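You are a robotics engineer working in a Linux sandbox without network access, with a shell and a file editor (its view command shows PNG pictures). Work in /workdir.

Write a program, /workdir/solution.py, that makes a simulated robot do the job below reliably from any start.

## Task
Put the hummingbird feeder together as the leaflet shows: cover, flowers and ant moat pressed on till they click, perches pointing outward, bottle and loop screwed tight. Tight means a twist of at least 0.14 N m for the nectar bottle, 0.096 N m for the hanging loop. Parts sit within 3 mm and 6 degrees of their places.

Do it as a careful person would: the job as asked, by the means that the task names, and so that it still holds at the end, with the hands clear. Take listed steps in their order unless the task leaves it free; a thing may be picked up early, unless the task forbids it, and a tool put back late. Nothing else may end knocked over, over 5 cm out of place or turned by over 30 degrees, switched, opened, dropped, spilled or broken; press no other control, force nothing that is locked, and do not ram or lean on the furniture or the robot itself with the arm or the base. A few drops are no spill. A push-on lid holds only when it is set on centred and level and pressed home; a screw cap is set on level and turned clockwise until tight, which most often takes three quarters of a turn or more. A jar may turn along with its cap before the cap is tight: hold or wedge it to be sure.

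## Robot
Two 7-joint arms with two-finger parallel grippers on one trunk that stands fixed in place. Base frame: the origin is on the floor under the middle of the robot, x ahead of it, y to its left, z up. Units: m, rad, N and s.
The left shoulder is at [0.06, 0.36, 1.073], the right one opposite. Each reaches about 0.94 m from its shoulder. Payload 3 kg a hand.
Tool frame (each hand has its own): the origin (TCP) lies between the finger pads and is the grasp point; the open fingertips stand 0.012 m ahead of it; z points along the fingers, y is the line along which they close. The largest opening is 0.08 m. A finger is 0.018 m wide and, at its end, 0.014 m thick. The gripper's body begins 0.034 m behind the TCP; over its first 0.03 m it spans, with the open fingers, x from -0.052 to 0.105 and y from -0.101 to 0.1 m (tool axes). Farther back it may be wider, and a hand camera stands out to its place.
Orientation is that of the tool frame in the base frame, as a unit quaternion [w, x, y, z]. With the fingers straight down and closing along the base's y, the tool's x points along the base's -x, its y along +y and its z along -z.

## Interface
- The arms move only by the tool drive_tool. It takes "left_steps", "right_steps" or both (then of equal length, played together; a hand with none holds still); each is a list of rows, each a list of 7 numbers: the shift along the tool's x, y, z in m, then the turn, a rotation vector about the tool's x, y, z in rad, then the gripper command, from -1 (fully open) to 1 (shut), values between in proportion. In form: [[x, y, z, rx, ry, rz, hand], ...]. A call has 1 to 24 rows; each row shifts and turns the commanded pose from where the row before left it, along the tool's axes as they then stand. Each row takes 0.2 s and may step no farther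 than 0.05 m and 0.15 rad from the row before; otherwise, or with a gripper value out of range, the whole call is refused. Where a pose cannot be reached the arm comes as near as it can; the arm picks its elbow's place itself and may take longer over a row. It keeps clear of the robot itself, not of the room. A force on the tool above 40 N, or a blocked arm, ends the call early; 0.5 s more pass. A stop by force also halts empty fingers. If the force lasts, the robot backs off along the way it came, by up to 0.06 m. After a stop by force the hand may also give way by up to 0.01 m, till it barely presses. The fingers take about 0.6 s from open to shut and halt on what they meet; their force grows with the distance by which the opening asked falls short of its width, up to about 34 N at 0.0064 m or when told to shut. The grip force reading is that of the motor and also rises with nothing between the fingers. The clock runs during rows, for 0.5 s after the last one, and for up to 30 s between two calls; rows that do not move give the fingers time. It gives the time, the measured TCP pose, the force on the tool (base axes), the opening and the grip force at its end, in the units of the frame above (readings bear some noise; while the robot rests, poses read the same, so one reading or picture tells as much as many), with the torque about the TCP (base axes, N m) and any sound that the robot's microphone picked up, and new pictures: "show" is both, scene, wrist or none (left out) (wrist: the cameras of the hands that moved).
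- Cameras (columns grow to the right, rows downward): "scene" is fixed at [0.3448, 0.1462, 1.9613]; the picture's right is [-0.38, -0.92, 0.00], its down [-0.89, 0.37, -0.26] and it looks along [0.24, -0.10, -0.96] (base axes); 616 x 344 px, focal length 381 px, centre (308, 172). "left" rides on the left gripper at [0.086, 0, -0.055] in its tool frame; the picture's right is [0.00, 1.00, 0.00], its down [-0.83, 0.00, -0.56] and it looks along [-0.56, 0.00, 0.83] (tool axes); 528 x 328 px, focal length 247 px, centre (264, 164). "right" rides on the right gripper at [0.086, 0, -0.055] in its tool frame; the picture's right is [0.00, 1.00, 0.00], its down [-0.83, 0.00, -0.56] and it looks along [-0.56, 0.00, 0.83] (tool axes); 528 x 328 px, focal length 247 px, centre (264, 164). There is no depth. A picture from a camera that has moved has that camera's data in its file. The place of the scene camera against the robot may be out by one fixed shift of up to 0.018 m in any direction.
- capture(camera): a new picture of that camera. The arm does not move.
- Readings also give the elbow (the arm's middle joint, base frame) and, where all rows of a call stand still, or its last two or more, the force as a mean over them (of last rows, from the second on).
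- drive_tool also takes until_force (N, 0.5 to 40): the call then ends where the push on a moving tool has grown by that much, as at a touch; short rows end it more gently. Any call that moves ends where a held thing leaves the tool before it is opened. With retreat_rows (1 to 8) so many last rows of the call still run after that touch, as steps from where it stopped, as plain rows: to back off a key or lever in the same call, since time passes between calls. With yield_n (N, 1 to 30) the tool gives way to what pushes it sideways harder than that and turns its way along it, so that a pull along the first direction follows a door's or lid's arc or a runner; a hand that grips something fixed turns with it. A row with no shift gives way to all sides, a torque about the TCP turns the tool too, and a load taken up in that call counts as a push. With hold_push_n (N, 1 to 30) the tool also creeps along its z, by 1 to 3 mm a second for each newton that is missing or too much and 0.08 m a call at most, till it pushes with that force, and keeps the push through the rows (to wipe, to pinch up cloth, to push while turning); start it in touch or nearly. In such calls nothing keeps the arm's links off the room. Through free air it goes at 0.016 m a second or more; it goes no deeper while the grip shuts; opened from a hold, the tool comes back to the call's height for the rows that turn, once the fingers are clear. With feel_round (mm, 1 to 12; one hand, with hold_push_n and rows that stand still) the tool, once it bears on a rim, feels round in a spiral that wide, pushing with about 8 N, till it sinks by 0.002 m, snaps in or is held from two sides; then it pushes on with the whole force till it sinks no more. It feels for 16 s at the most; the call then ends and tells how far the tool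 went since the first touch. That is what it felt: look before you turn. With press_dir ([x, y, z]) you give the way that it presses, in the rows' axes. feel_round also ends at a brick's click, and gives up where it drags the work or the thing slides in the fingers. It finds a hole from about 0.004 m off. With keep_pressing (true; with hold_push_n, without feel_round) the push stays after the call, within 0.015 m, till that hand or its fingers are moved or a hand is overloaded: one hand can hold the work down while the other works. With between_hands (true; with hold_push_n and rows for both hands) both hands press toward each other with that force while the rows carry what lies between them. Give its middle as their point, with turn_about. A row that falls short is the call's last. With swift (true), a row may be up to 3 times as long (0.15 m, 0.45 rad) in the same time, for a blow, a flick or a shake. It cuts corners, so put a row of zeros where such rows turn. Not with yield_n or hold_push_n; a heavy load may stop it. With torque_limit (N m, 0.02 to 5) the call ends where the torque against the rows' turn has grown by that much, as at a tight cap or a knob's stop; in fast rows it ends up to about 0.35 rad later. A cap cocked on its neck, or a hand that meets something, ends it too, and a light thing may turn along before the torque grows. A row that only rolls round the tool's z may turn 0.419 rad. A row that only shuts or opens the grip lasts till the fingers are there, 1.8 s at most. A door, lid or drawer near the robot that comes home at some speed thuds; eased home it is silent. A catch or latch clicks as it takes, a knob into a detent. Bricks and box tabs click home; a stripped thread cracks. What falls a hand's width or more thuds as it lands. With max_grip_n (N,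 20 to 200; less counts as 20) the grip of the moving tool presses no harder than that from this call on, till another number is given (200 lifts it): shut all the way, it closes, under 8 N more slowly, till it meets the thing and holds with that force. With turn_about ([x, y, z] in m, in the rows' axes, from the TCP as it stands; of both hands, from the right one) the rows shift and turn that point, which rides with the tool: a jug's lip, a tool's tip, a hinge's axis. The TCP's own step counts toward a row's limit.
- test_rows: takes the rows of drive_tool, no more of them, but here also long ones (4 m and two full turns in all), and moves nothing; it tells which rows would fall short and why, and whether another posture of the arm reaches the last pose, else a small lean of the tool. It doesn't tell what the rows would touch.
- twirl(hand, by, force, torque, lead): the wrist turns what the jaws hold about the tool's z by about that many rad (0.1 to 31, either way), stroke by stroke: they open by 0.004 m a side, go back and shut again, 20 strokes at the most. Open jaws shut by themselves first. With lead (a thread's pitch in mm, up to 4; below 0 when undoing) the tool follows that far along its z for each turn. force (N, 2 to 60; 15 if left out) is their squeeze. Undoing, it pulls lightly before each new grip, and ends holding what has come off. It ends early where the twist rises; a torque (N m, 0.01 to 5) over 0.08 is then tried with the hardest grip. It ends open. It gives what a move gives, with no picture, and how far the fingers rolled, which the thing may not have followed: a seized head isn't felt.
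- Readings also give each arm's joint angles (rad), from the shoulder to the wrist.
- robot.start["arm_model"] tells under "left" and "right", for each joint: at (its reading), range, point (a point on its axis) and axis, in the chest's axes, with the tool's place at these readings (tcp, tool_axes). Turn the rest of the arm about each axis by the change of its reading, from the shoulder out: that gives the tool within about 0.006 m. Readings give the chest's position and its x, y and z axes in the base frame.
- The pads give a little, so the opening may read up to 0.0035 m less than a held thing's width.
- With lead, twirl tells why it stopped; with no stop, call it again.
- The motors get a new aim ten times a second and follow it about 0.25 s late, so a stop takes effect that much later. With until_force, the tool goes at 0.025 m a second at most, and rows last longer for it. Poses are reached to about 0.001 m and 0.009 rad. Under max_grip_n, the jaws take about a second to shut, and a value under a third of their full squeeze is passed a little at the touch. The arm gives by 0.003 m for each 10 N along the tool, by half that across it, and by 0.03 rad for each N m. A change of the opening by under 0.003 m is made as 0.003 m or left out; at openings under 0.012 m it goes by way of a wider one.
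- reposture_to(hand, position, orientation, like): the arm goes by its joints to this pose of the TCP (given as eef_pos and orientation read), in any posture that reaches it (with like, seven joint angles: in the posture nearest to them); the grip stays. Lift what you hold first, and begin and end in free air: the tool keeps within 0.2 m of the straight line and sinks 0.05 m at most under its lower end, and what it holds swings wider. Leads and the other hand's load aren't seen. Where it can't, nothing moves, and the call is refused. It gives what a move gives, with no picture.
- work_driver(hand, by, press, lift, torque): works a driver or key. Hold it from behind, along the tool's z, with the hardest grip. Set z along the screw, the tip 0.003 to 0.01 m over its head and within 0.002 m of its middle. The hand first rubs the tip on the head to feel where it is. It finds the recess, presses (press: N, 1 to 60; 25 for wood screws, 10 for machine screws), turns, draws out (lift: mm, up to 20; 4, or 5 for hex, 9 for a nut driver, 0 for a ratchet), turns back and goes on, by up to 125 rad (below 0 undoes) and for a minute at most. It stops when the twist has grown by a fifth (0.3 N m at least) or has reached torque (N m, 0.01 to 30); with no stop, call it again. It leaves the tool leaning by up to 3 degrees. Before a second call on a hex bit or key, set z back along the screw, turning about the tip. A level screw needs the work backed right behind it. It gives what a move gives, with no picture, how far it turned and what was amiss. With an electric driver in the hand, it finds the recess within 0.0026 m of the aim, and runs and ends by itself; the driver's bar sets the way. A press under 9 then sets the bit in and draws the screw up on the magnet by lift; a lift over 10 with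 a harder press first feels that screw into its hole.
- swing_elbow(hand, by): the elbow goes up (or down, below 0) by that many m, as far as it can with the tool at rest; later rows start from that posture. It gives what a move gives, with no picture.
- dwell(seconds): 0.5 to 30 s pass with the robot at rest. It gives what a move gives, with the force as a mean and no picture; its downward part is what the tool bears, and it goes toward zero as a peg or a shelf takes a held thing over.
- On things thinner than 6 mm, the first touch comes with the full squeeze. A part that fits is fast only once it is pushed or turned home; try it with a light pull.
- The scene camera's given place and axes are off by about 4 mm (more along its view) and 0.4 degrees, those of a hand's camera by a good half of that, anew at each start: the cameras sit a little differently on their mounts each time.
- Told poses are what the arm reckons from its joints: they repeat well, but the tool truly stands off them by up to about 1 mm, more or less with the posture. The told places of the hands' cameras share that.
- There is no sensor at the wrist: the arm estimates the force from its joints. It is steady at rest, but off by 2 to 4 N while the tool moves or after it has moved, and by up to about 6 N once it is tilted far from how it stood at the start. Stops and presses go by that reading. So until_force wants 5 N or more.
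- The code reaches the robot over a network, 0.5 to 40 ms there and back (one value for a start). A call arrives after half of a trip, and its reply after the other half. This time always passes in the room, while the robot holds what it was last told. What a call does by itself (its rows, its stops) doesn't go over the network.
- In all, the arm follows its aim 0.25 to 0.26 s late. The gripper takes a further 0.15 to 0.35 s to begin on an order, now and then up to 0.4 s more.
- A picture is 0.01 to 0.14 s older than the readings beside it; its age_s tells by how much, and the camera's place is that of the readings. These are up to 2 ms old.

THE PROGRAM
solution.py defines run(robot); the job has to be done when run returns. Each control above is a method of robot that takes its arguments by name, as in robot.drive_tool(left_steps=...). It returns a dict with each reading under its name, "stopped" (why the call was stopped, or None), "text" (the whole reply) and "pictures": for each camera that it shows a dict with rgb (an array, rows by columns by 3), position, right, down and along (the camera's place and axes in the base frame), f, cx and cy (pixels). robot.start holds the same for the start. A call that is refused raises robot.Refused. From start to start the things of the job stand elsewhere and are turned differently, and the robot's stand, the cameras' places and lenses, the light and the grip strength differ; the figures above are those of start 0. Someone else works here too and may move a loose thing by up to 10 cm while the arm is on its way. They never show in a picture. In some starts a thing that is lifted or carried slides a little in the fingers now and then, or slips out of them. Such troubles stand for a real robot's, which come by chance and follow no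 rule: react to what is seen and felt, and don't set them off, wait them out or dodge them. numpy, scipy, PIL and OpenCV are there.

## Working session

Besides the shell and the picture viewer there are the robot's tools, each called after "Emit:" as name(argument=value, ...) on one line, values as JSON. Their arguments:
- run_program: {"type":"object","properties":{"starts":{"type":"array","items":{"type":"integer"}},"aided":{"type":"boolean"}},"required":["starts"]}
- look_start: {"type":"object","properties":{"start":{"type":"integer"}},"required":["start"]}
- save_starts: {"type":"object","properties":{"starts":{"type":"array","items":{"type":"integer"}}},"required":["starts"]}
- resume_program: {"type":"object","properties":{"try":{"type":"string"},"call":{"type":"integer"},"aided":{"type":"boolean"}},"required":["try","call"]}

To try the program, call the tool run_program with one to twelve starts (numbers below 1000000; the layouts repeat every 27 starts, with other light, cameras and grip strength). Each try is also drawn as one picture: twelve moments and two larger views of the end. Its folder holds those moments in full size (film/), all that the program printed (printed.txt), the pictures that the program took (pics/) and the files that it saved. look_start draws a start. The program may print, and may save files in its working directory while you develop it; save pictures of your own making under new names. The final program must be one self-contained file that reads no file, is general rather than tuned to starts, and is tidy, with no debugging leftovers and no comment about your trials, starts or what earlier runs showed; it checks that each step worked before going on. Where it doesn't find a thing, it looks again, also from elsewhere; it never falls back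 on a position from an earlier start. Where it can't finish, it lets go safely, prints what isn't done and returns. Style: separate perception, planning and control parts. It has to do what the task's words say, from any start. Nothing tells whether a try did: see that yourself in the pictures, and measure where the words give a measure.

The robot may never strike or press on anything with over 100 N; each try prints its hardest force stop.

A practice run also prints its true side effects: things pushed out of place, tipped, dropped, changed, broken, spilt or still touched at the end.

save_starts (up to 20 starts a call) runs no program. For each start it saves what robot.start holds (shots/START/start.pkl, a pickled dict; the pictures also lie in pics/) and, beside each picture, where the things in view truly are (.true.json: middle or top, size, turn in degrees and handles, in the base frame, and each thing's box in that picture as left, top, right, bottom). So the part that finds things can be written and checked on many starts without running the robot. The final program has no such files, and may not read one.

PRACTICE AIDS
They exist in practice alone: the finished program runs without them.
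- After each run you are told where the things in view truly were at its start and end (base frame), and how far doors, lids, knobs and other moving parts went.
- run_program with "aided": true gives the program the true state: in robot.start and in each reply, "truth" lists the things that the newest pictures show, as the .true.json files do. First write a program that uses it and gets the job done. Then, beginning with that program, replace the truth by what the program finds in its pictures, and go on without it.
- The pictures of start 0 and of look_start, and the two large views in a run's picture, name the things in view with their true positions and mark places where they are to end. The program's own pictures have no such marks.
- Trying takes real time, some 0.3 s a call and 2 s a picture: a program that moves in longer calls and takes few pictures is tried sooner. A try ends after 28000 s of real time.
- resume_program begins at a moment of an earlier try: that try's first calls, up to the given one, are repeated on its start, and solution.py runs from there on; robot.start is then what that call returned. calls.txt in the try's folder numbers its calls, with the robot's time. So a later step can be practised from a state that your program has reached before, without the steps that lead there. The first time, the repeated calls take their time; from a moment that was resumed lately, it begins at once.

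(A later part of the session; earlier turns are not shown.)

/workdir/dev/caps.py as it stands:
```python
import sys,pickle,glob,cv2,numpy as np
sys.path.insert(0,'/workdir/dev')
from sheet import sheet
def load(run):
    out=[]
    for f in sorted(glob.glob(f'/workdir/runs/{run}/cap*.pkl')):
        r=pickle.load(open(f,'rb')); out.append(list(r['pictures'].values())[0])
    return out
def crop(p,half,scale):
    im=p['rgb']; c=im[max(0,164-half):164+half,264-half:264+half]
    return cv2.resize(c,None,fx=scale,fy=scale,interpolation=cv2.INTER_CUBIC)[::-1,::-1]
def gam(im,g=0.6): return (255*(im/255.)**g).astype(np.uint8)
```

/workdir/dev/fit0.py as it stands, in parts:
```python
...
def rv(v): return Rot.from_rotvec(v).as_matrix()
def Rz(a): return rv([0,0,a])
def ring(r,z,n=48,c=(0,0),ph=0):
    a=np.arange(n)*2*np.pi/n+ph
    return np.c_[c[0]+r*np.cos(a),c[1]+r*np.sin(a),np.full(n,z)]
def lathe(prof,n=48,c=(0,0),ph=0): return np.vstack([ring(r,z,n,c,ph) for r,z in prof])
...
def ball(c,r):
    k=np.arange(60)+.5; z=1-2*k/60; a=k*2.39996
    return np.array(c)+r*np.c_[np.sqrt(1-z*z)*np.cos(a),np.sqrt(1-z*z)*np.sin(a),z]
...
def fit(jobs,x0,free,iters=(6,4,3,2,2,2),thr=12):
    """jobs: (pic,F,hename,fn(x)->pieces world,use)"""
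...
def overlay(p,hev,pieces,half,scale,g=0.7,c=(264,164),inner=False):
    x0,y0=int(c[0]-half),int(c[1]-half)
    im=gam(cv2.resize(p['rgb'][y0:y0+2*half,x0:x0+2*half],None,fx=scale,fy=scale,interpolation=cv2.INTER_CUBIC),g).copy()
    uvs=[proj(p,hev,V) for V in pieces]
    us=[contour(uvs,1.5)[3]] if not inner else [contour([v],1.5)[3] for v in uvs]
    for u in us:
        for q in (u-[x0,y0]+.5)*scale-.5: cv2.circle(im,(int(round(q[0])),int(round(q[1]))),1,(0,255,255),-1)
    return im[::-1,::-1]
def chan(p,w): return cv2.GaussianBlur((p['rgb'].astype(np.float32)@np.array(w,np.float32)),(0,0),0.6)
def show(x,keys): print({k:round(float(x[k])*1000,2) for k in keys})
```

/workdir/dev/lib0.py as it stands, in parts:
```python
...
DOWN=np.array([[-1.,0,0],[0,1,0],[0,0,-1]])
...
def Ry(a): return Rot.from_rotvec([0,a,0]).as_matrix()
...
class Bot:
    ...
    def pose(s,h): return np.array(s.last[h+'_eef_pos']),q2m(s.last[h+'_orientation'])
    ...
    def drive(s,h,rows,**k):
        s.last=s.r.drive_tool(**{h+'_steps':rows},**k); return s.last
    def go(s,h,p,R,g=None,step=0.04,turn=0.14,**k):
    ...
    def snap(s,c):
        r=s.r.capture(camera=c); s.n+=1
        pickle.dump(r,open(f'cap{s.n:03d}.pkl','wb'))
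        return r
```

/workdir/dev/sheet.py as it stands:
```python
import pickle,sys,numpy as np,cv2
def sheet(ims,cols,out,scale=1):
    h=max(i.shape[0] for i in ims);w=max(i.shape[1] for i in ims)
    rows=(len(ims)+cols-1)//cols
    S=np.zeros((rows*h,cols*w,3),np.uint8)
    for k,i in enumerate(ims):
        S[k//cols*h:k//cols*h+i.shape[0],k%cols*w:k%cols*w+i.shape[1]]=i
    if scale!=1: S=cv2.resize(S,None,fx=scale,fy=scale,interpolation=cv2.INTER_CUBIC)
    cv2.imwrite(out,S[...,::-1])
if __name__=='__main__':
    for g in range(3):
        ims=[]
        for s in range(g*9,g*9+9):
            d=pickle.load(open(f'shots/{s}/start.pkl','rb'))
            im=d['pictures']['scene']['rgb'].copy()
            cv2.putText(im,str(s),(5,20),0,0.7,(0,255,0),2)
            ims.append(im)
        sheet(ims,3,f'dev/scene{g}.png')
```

View /workdir/dev/a.png

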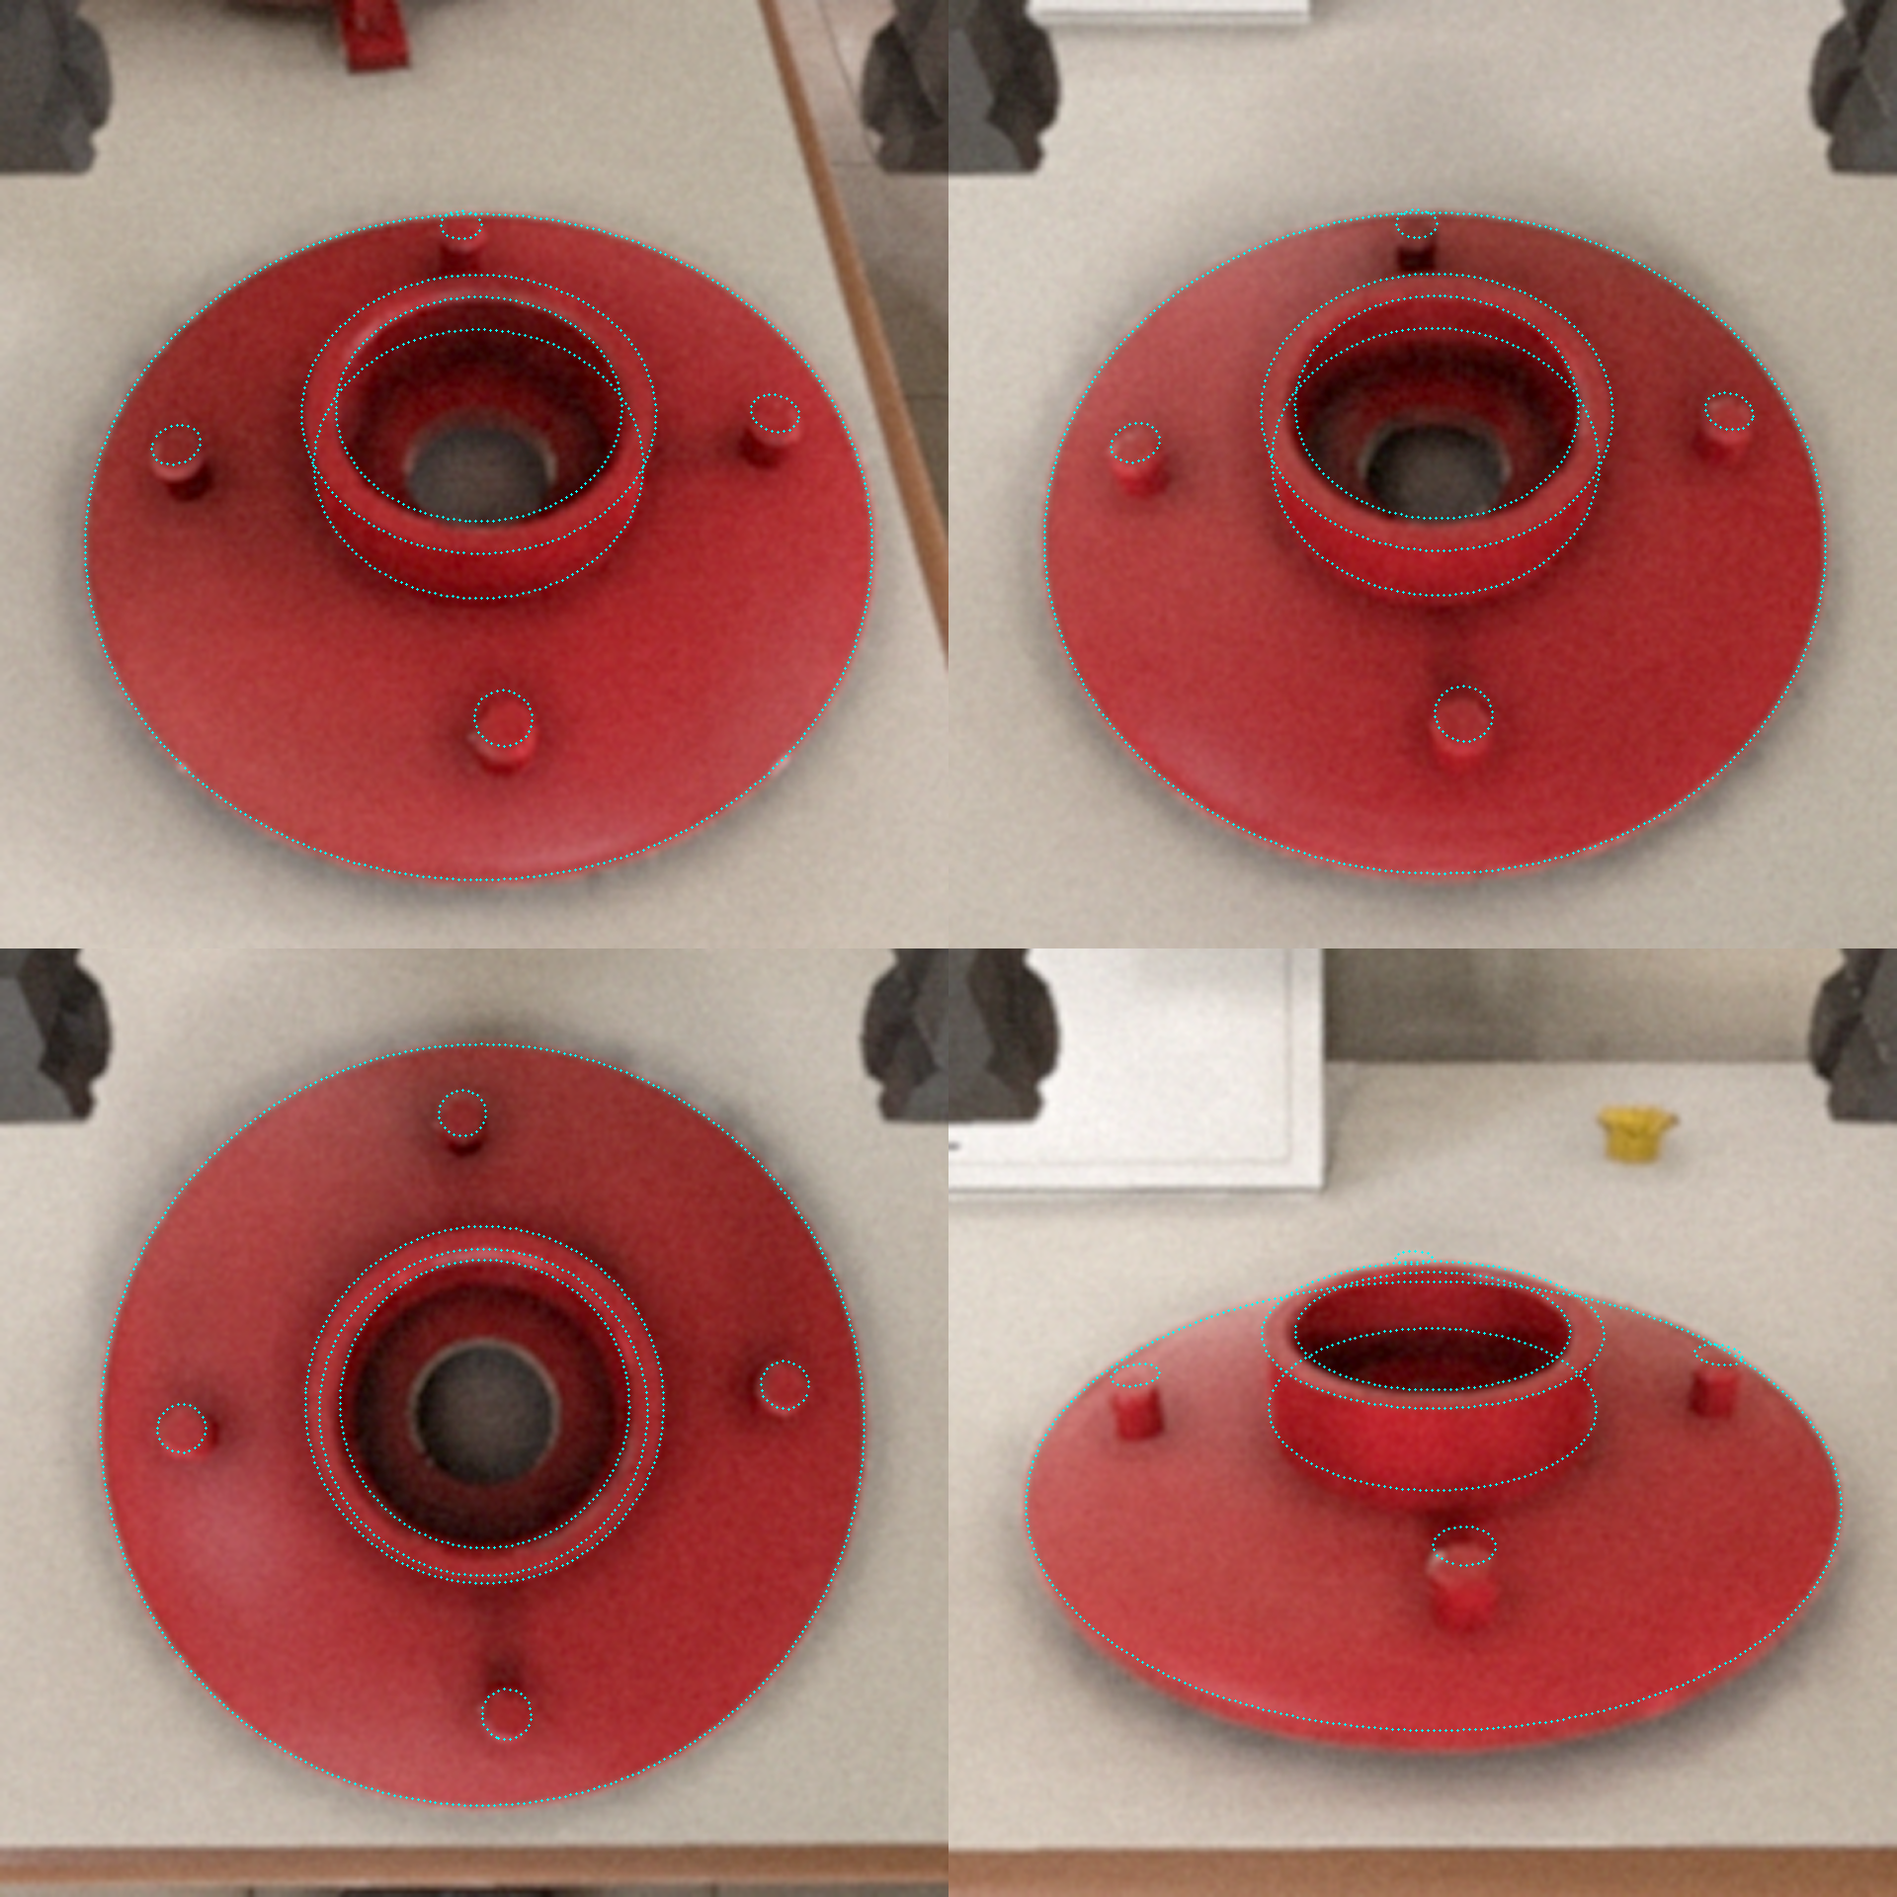

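View /workdir/dev/b.png

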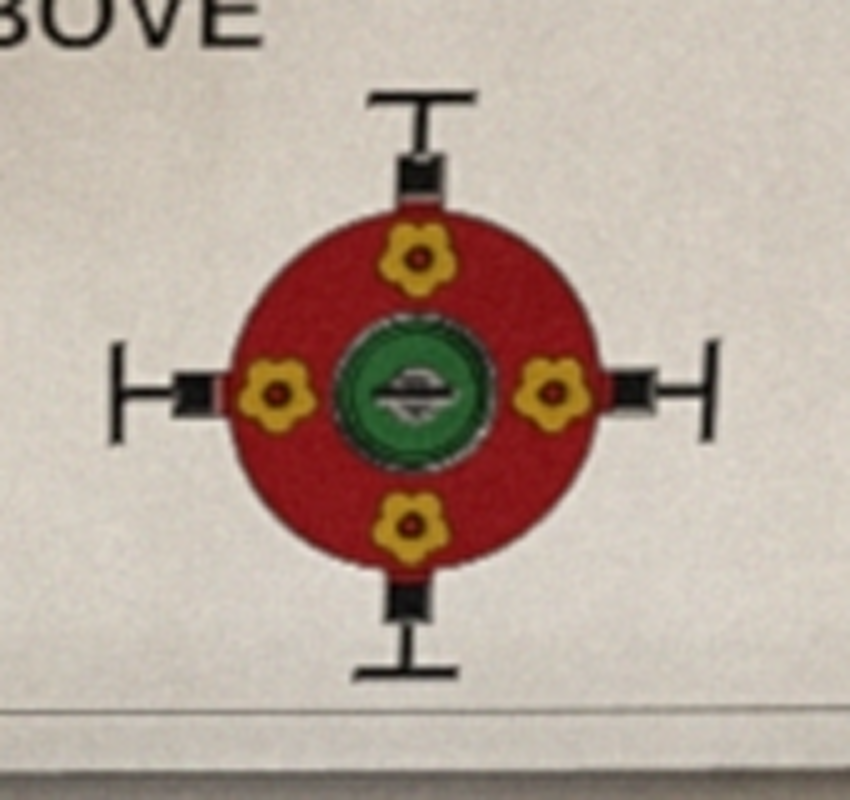

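```bash
cd /workdir; cat > dev/m5.py <<'E'
from fit0 import *
import pickle
P=load('005_start0');Q=load('006_start0')
x=pickle.load(open('dev/x3.pkl','rb'))
x.update(ox=.894,oy=-.263,oz=.913,oa=np.radians(90+6),ot=0.,nr=.0195,n1=.022,s1=.034,oR=.028,s2=.094,tr=.02,t1=.106,dr=.0145,d1=.109,gr_=.004,g1=.118,o0=0.)
def TB(x,pcs):
    R=Rz(x['oa'])@rv([0,np.pi/2+x['ot'],0])
    return [(V-[0,0,.059])@R.T+[x['ox'],x['oy'],x['oz']] for V in pcs]
def body(x): return TB(x,[lathe([(x['nr'],x['o0']),(x['nr'],x['n1'])]),lathe([(x['nr'],x['n1']),(x['oR'],x['s1']),(x['oR'],x['s2']),(x['tr'],x['t1'])])])
def cap(x): return TB(x,[lathe([(x['dr'],x['t1']),(x['dr'],x['d1'])]),lathe([(x['gr_'],x['d1']),(x['gr_'],x['g1'])],24)])
V=P[18:22]
jobs=[(p,-chan(p,[-1.5,0,2.5]),'R',body,None) for p in V]+[(p,chan(p,[-1,1,.5]),'R',cap,None) for p in V]
x,he=fit(jobs,x,'ox oy oa'.split(),(12,8,6,4),thr=5)
fr='ox oy oz oa ot nr n1 s1 oR s2 tr t1 dr d1 gr_ o0'.split()
x,he=fit(jobs,x,fr,(5,4,3,2,2,2),thr=5);show(x,fr);print(np.degrees(x['oa']))
rings=lambda x:TB(x,[ring(.028,z) for z in (.046,.061,.076)])
ims=[overlay(p,he(x,'R'),body(x)+cap(x)+rings(x),100,4,inner=True,g=1) for p in V]
sheet(ims,2,'dev/a.png')
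# loop
x.update(ux=.717+.02,uy=-.363,uz=.899,ua=np.radians(180),ut=np.radians(16),us=0.3,ur=.01,uh=.014,uc=.0265,uR=.012,uw=.003)
def TL(x,pcs):
    R=Rz(x['ua'])@rv([0,np.pi/2+x['ut'],0])@Rz(np.pi/2+x['us'])
    return [V@R.T+[x['ux'],x['uy'],x['uz']] for V in pcs]
def loop(x):
    a=np.arange(17)*np.pi/8;c=np.c_[x['uR']*np.cos(a),0*a,x['uc']+x['uR']*np.sin(a)]
    return TL(x,[lathe([(x['ur'],0),(x['ur'],x['uh'])],12)]+[np.vstack([ball(c[i],x['uw']),ball(c[i+1],x['uw'])]) for i in range(16)])
jobs=[(p,chan(p,[.3,.4,.3]),'R',loop,None) for p in P[7:14]]
x,he=fit(jobs,x,'ux uy uz ua ut us'.split(),(10,8,6,4))
fr='ux uy uz ua ut us ur uh uc uR uw'.split()
x,he=fit(jobs,x,fr,(4,3,2,2,2));show(x,fr);print(np.degrees([x['ua'],x['ut'],x['us']]))
sheet([overlay(p,he(x,'R'),loop(x),60,4) for p in P[7:14]],4,'dev/b.png')
pickle.dump(x,open('dev/x5.pkl','wb'))
E
time python3 dev/m5.py
```

```text
mad [0.43, 0.47, 0.92, 1.04, 1.07, 1.05, 1.18, 0.91]
mad [0.25, 0.29, 0.4, 0.25, 0.16, 0.41, 0.1, 0.46]
{'ox': 894.38, 'oy': -263.6, 'oz': 912.62, 'oa': 1778.41, 'ot': -2.99, 'nr': 21.19, 'n1': 19.39, 's1': 30.57, 'oR': 28.06, 's2': 93.24, 'tr': 20.85, 't1': 105.87, 'dr': 13.64, 'd1': 108.54, 'gr_': 3.5, 'o0': 0.72}
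101.89520963700389
mad [0.61, 0.57, 0.83, 1.59, 1.45, 1.1, 1.14]
mad [0.31, 0.47, 0.17, 0.19, 0.2, 0.18, 0.28]
{'ux': 735.13, 'uy': -360.56, 'uz': 898.34, 'ua': 3289.84, 'ut': 284.5, 'us': 6.25, 'ur': 9.81, 'uh': 11.25, 'uc': 25.19, 'uR': 11.54, 'uw': 2.56}
[188.49402037  16.30091457   0.35832258]
real	0m3.203s
user	0m4.682s
sys	0m0.111s
```

View /workdir/dev/a.png

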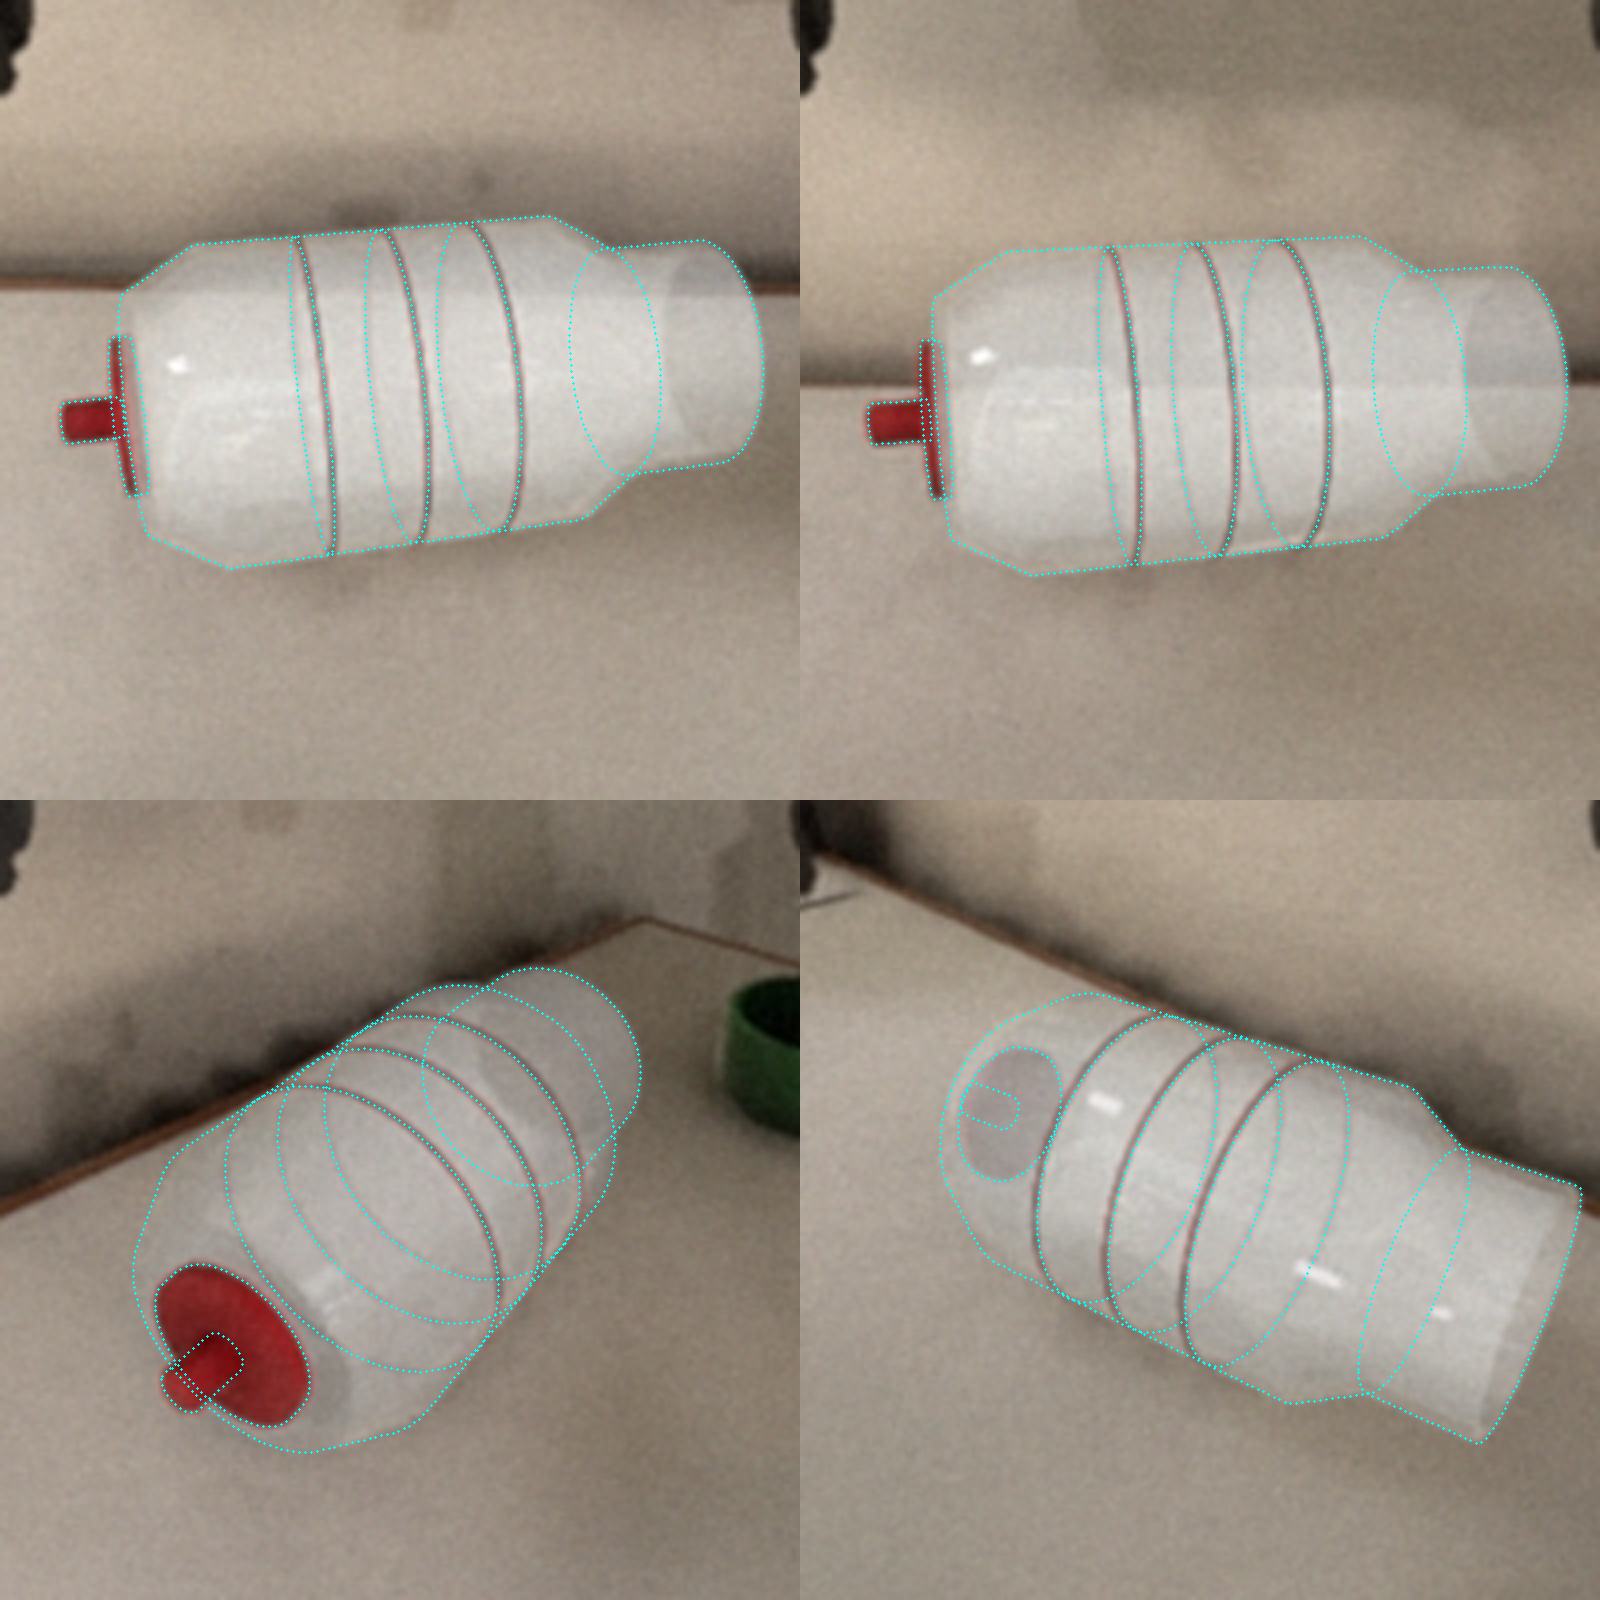

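View /workdir/dev/b.png

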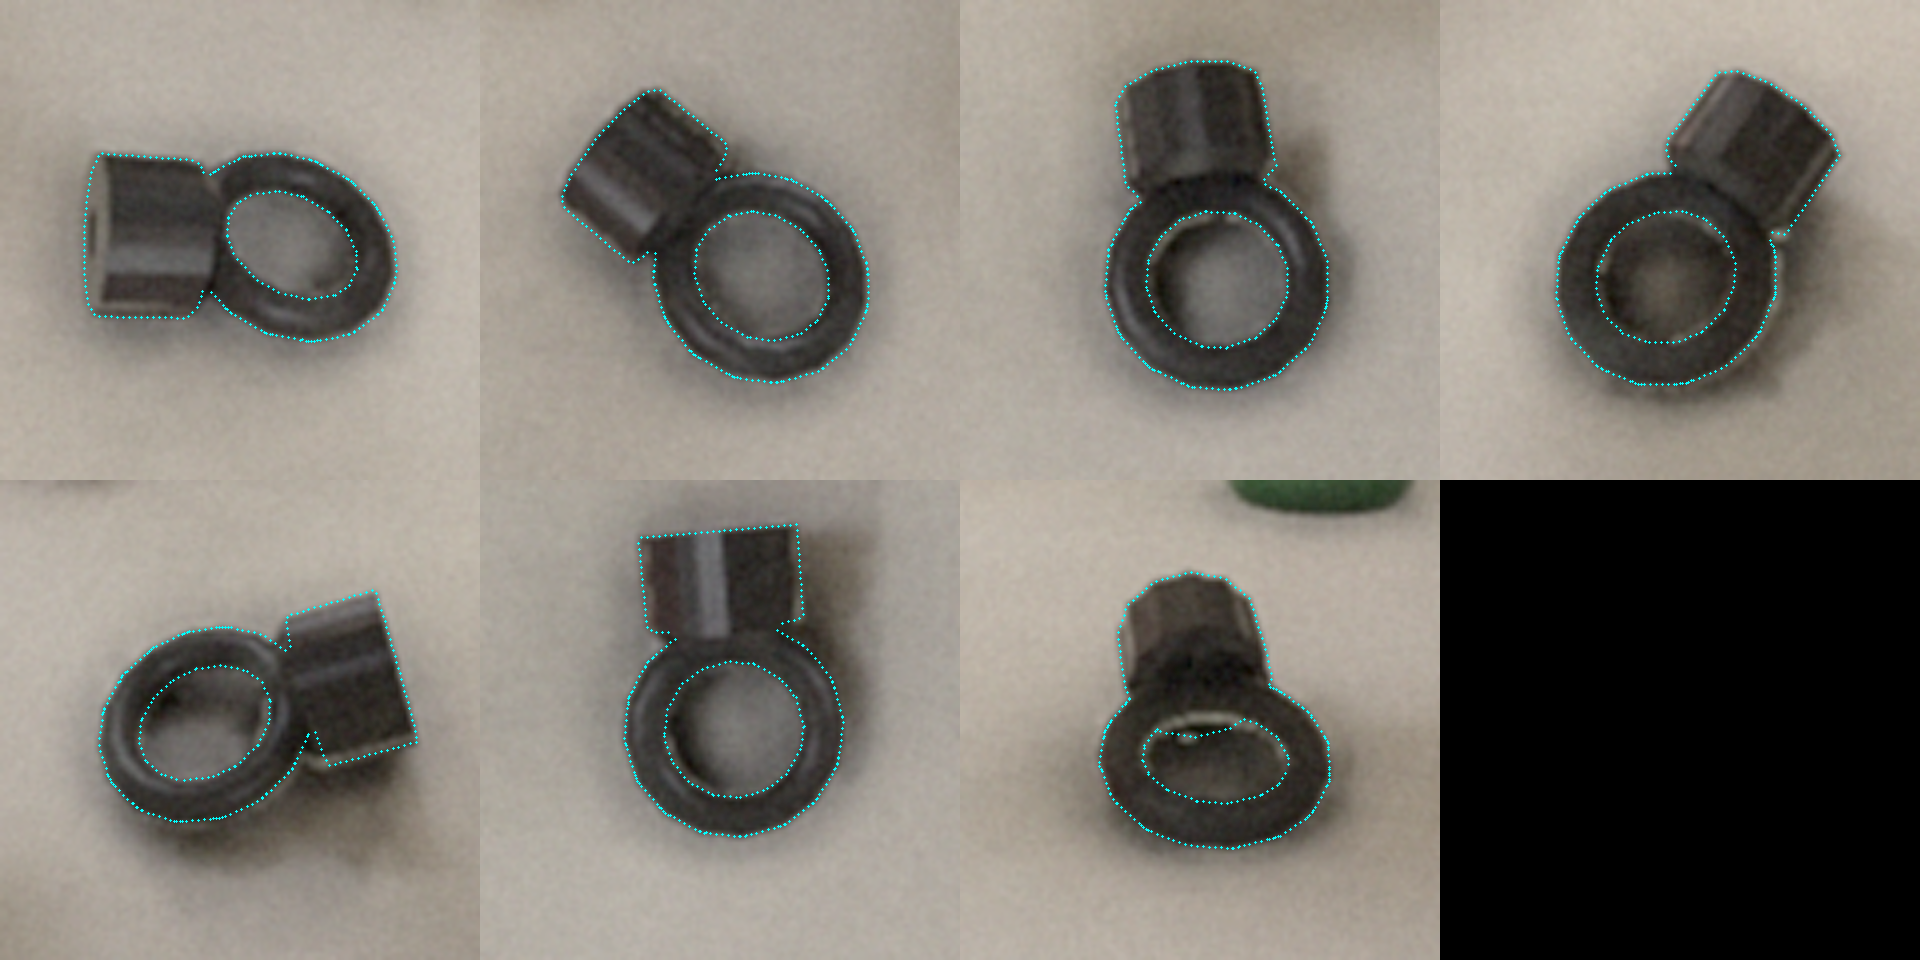

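```bash
cd /workdir; cat >> dev/lib0.py <<'E'
def G(w): return 1-2*w/0.08
def yawR(a,tilt=0):
    """tool down, camera side toward azimuth a (deg); tilt>0 leans the camera side up"""
    return Rz(np.radians(a)+np.pi)@Ry(-np.radians(tilt))@DOWN
def brief(r,h):
    extra=[l for l in r['text'].split('\n') if not l.startswith(('clock','left_','right_','chest','left joints','right joints'))]
    return f"t={r['clock']} p={r[h+'_eef_pos']} F={r[h+'_wrist_force']} T={r[h+'_ft_torque']} w={r[h+'_width']} g={r[h+'_gripper_force']} {extra}"
def truth(b,name,near=None):
    T=[t for t in b.last.get('truth',[]) if name in t['name']]
    if near is not None: T=sorted(T,key=lambda t:np.linalg.norm(np.array(t['centre'][:2])-near[:2]))[:1]
    return [(t['centre'],t['yaw'],t['tilt']) for t in T]
def fine(b,h,p,R,n=3):
    p=np.array(p,float)
    rows=b.rows(*b.pose(h),p,R,b.grip[h])
    for i in range(0,len(rows),24):
        r=b.drive(h,rows[i:i+24])
        if r['stopped']: print('STOP',brief(r,h)); return
    for i in range(n):
        pp,RR=b.pose(h)
        if np.linalg.norm(pp-p)<0.0003 and np.linalg.norm(Rot.from_matrix(RR.T@R).as_rotvec())<0.004: break
        b.drive(h,b.rows(pp,RR,p,R,b.grip[h]))
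    pp,RR=b.pose(h)
    if np.linalg.norm(pp-p)>0.001: print('  fine err',np.round((pp-p)*1000,1),b.last[h+'_joint angles'])
def hand(b,h,g,**k):
    b.grip[h]=g; r=b.drive(h,[[0,0,0,0,0,0,g]],**k); print('hand',brief(r,h)); return r
def push(b,h,d,n,F,vec=(0,0,-1),**k):
    v=b.pose(h)[1].T@np.array(vec,float)*d/n
    r=b.drive(h,[[*map(float,v),0,0,0,b.grip[h]]]*n,until_force=F,**k); print('push',brief(r,h)); return r
def up(b,h,d):
    p,R=b.pose(h); fine(b,h,p+[0,0,d],R,0)
def pol(r,a): return np.array([r*np.cos(np.radians(a)),r*np.sin(np.radians(a)),0])
E
cat dev/lib0.py > solution.py; cat >> solution.py <<'E'
def run(robot):
    b=Bot(robot); h='right'; Z=0.885
    B=np.array([0.6746,-0.2313,Z]); ba=-168.6
    b.go('left',[0.45,0.4,1.15],DOWN)
    q=np.array([0.5975,0.1222,Z]); qa=-64.4
    R=yawR(qa); g=q+pol(0.002,qa)+[0,0,0.0145]
    fine(b,h,g+[0,0,0.08],R,0); hand(b,h,G(0.03)); fine(b,h,g+[0,0,0.02],R); b.snap(h); fine(b,h,g,R); hand(b,h,1); b.snap(h)
    up(b,h,0.05); b.snap(h); print(truth(b,'perch',q))
    a=ba; R=yawR(a); t=B+pol(0.074+0.002,a)+[0,0,0.006+0.0145]
    fine(b,h,t+[0,0,0.05],R,0)
    for off in (0.003,0.002,0.0015,0.001,0.0):
        print('off',off)
        fine(b,h,t+pol(off,a+90)+[0,0,0.015],R)
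        if off==0.003: b.snap(h)
        r=push(b,h,0.018,12,6); print('  height over seat',round((r[h+'_eef_pos'][2]-t[2])*1000,1),truth(b,'perch',t),truth(b,'base'))
        if r[h+'_eef_pos'][2]-t[2]<0.002: break
        r=push(b,h,0.014,12,14); print('  height over seat',round((r[h+'_eef_pos'][2]-t[2])*1000,1),truth(b,'perch',t),truth(b,'base'))
        if r[h+'_eef_pos'][2]-t[2]<0.002: break
        up(b,h,0.005)
    r=push(b,h,0.01,10,20); b.snap(h)
    hand(b,h,G(0.03)); up(b,h,0.03); b.snap(h); print(truth(b,'perch',t),truth(b,'base'))
    up(b,h,0.05)
    # cover
    C=np.array([0.6348,-0.0308,Z]); R=yawR(94+90); g=C+[0,0,0.025]
    hand(b,h,-1); fine(b,h,g+[0,0,0.06],R,0); fine(b,h,g,R); hand(b,h,1); up(b,h,0.045); b.snap(h); print(truth(b,'cover'))
    R=yawR(ba); t=B+[0,0,0.021+0.025]
    fine(b,h,t+[0,0,0.025],R,0); fine(b,h,t+[0,0,0.010],R); b.snap(h)
    for F in (6,12,20,30):
        r=push(b,h,0.014,12,F); print('  height',round((r[h+'_eef_pos'][2]-t[2])*1000,1),truth(b,'cover'),truth(b,'base'))
    hand(b,h,-1); up(b,h,0.06); b.snap(h); print(truth(b,'cover'),truth(b,'base'))
E
```

```text
(no output)
```

Emit:
run_program(starts=[0], aided=true)

```text
start 0: the program ran to its end; ended at 74 s after 66 calls; force stops 0; side effects: none; picture: runs/007_start0/film.png
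truly, at the start (base frame, m): feeder base middle [0.675, -0.231, 0.898], turned -169.0 degrees; feeder perch middle [0.603, 0.113, 0.893], turned -64.0 degrees; feeder perch middle [0.714, 0.215, 0.893], turned -162.0 degrees; feeder perch middle [0.598, 0.333, 0.893], turned -11.0 degrees; feeder perch middle [0.608, 0.389, 0.893], turned 5.0 degrees; feeder cover middle [0.635, -0.03, 0.898], turned 94.0 degrees; feeder flower middle [0.821, -0.099, 0.892], turned 127.0 degrees; feeder flower middle [0.652, 0.221, 0.892], turned -151.0 degrees; feeder flower middle [0.71, 0.4, 0.892], turned 16.0 degrees; feeder flower middle [0.666, 0.309, 0.892], turned 73.0 degrees; nectar bottle middle [0.894, -0.263, 0.913], turned -78.0 degrees; ant moat middle [0.874, -0.394, 0.902], turned 114.0 degrees; hanging loop middle [0.717, -0.363, 0.893], turned -82.0 degrees; feeder leaflet middle [0.87, 0.21, 1.018], turned -90.0 degrees; gift tag drawer middle [0.708, -0.243, 0.754], slid to 0.0 (shut 0.0, open 0.28)
truly, at the end (base frame, m): feeder base middle [0.68, -0.244, 0.898], turned -169.0 degrees; feeder perch middle [0.597, -0.262, 0.899], turned -162.0 degrees; feeder perch middle [0.714, 0.215, 0.893], turned -162.0 degrees; feeder perch middle [0.598, 0.333, 0.893], turned -11.0 degrees; feeder perch middle [0.608, 0.389, 0.893], turned 5.0 degrees; feeder cover middle [0.68, -0.244, 0.92], turned 101.0 degrees; feeder flower middle [0.821, -0.099, 0.892], turned 127.0 degrees; feeder flower middle [0.652, 0.221, 0.892], turned -151.0 degrees; feeder flower middle [0.71, 0.4, 0.892], turned 16.0 degrees; feeder flower middle [0.666, 0.309, 0.892], turned 73.0 degrees; nectar bottle middle [0.894, -0.263, 0.913], turned -78.0 degrees; ant moat middle [0.874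, -0.394, 0.902], turned 114.0 degrees; hanging loop middle [0.717, -0.363, 0.893], turned -82.0 degrees; gift tag drawer middle [0.708, -0.243, 0.754], slid to 0.0 (shut 0.0, open 0.28); streamer drawer middle [0.708, -0.243, 0.602], slid to 0.0 (shut 0.0, open 0.28)
truly, parts that move: gift tag drawer slides from 0 (shut) to 280 (open) mm: 0 at the start, 0 to 0 on the way, 0 at the end; ribbon drawer slides from 0 (shut) to 280 (open) mm: 0 at the start, 0 to 0 on the way, 0 at the end; balloon drawer slides from 0 (shut) to 280 (open) mm: 0 at the start, 0 to 0 on the way, 0 at the end; streamer drawer slides from 0 (shut) to 280 (open) mm: 0 at the start, 0 to 0 on the way, 0 at the end
at -0.4 [([0.591, -0.249, 0.9], -168.0, 0)] [([0.674, -0.232, 0.898], -168.0, 0)]
push t=43.9 p=[0.6011, -0.2474, 0.9051] F=[-1.2, 0.0, 1.0] T=[0.06, -0.08, 0.17] w=0.0138 g=33.8 ["stopped in row 10 (right hand): the force on the tool changed by as much as was asked; the commanded pose now lies on the row's line, as far along as the tool got"]
hand t=45.1 p=[0.6005, -0.2471, 0.905] F=[-1.4, 0.1, -0.1] T=[0.02, -0.09, 0.14] w=0.0297 g=0.1 []
[([0.591, -0.249, 0.899], -168.0, 0)] [([0.674, -0.231, 0.898], -168.0, 0)]
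hand t=48.2 p=[0.6001, -0.2469, 0.985] F=[0.1, -1.5, -1.3] T=[0.19, 0.04, -0.01] w=0.0801 g=0.0 []
  fine err [ 0.2 -0.5 -1.4] [0.398, 0.45, 0.141, 1.719, -0.086, 0.981, 0.503]
  fine err [0.7 0.7 5. ] [0.398, 0.527, 0.138, 1.747, -0.089, 0.876, 0.501]
hand t=54.9 p=[0.6355, -0.0308, 0.9093] F=[-0.2, 0.4, 22.3] T=[-0.17, 0.03, 0.21] w=0.0504 g=33.8 []
  fine err [ -2.1  -1.3 -15. ] [0.387, 0.485, 0.148, 1.742, -0.072, 0.93, 0.482]
[([0.634, -0.032, 0.929], 95.0, 0)]
push t=63.6 p=[0.6747, -0.2314, 0.9317] F=[0.6, -0.8, -0.3] T=[0.21, 0.14, 0.08] w=0.0504 g=33.7 ["stopped in row 12 (right hand): the force on the tool changed by as much as was asked; the commanded pose now lies on the row's line, as far along as the tool got"]
  height 0.7 [([0.676, -0.231, 0.921], 102.0, 0)] [([0.675, -0.231, 0.898], -168.0, 0)]
push t=65.5 p=[0.6749, -0.2311, 0.9316] F=[0.7, -0.9, -0.4] T=[0.26, 0.09, -0.01] w=0.0504 g=34.1 ["stopped in row 7 (right hand): the force on the tool changed by as much as was asked; the commanded pose now lies on the row's line, as far along as the tool got"]
  height 0.6 [([0.676, -0.231, 0.921], 102.0, 0)] [([0.676, -0.231, 0.898], -168.0, 0)]
push t=67.9 p=[0.6746, -0.231, 0.9301] F=[0.2, -1.0, -1.3] T=[0.26, 0.04, 0.03] w=0.0504 g=34.3 ['heard: snap', "stopped in row 9 (right hand): the force on the tool changed by as much as was asked; the commanded pose now lies on the row's line, as far along as the tool got"]
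  height -0.9 [([0.676, -0.231, 0.92], 102.0, 0)] [([0.676, -0.231, 0.898], -168.0, 0)]
push t=70.8 p=[0.675, -0.2312, 0.9296] F=[-5.9, -3.5, 23.4] T=[0.2, 0.1, 0.06] w=0.0504 g=34.1 []
  height -1.4 [([0.676, -0.231, 0.92], 102.0, 0)] [([0.676, -0.231, 0.898], -168.0, 0)]
hand t=73.3 p=[0.6757, -0.2316, 0.9293] F=[-1.0, -0.6, 0.4] T=[-0.02, -0.14, 0.07] w=0.0801 g=0.1 []
  fine err [ -1.1   0.3 -13. ] [0.124, 0.333, 0.087, 1.874, -0.03, 0.93, 0.026]
[([0.68, -0.244, 0.92], 101.0, 0)] [([0.68, -0.244, 0.898], -169.0, 0)]
```

```bash
cd /workdir; cut -c1-220 runs/007_start0/printed.txt | head -24; python3 - <<'E'
import sys;sys.path.insert(0,'dev')
from caps import *
P=load('007_start0');print(len(P))
sheet([gam(p['rgb'][::-1,::-1],0.8) for p in P],3,'dev/a.png',1.2)
E
```

```text
left go [0.45 0.4  1.15] err [-0.1  0.7  0.2] [-0.2  0.  -0.1] q [0.056, -0.531, -0.136, 2.386, -0.068, 1.285, -0.044] F [0.5, -0.1, 1.1] w 0.0801
hand t=6.9 p=[0.5978, 0.1203, 0.9794] F=[-0.7, -1.6, 0.3] T=[0.13, -0.09, 0.08] w=0.0303 g=0.1 []
hand t=14.4 p=[0.5978, 0.1204, 0.8992] F=[0.4, -1.4, 0.1] T=[0.15, 0.1, 0.06] w=0.0138 g=33.8 []
[([0.602, 0.112, 0.944], -64.0, 0)]
off 0.003
push t=23.5 p=[0.6009, -0.2485, 0.9171] F=[0.5, -0.2, -0.2] T=[0.02, 0.07, 0.06] w=0.0138 g=33.9 ["stopped in row 6 (right hand): the force on the tool changed by as much as was asked; the commanded pose now lies on the 
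  height over seat 11.6 [([0.592, -0.25, 0.912], -168.0, 0)] [([0.675, -0.231, 0.898], -169.0, 0)]
push t=25.5 p=[0.6013, -0.2484, 0.9171] F=[-0.3, -0.1, -0.3] T=[-0.01, -0.03, 0.01] w=0.0138 g=34.1 ["stopped in row 7 (right hand): the force on the tool changed by as much as was asked; the commanded pose now lies on t
  height over seat 11.6 [([0.592, -0.25, 0.912], -168.0, 0)] [([0.675, -0.231, 0.898], -169.0, 0)]
off 0.002
push t=31.0 p=[0.6004, -0.2482, 0.9175] F=[-1.1, -0.8, -0.3] T=[0.05, 0.03, -0.02] w=0.0138 g=34.6 ["stopped in row 6 (right hand): the force on the tool changed by as much as was asked; the commanded pose now lies on th
  height over seat 12.0 [([0.591, -0.25, 0.912], -169.0, 0)] [([0.675, -0.231, 0.898], -169.0, 0)]
push t=33.0 p=[0.6008, -0.2482, 0.9174] F=[-1.0, -0.9, 0.1] T=[0.05, 0.12, 0.0] w=0.0138 g=34.2 ["stopped in row 7 (right hand): the force on the tool changed by as much as was asked; the commanded pose now lies on the r
  height over seat 11.9 [([0.592, -0.25, 0.911], -169.0, 0)] [([0.675, -0.231, 0.898], -169.0, 0)]
  fine err [-0.3  0.  -1. ] [0.159, 0.216, 0.045, 2.211, -0.007, 0.705, 0.016]
off 0.0015
push t=38.3 p=[0.601, -0.2473, 0.9171] F=[-0.8, 0.0, 0.5] T=[0.07, -0.02, 0.1] w=0.0138 g=34.3 ["stopped in row 5 (right hand): the force on the tool changed by as much as was asked; the commanded pose now lies on the ro
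  height over seat 11.6 [([0.592, -0.249, 0.912], -168.0, 1)] [([0.675, -0.231, 0.898], -169.0, 0)]
push t=41.3 p=[0.6005, -0.2474, 0.9051] F=[-3.0, -0.6, 4.0] T=[0.07, -0.18, 0.22] w=0.0138 g=33.7 []
  height over seat -0.4 [([0.591, -0.249, 0.9], -168.0, 0)] [([0.674, -0.232, 0.898], -168.0, 0)]
push t=43.9 p=[0.6011, -0.2474, 0.9051] F=[-1.2, 0.0, 1.0] T=[0.06, -0.08, 0.17] w=0.0138 g=33.8 ["stopped in row 10 (right hand): the force on the tool changed by as much as was asked; the commanded pose now lies on the
hand t=45.1 p=[0.6005, -0.2471, 0.905] F=[-1.4, 0.1, -0.1] T=[0.02, -0.09, 0.14] w=0.0297 g=0.1 []
[([0.591, -0.249, 0.899], -168.0, 0)] [([0.674, -0.231, 0.898], -168.0, 0)]
hand t=48.2 p=[0.6001, -0.2469, 0.985] F=[0.1, -1.5, -1.3] T=[0.19, 0.04, -0.01] w=0.0801 g=0.0 []
9
```

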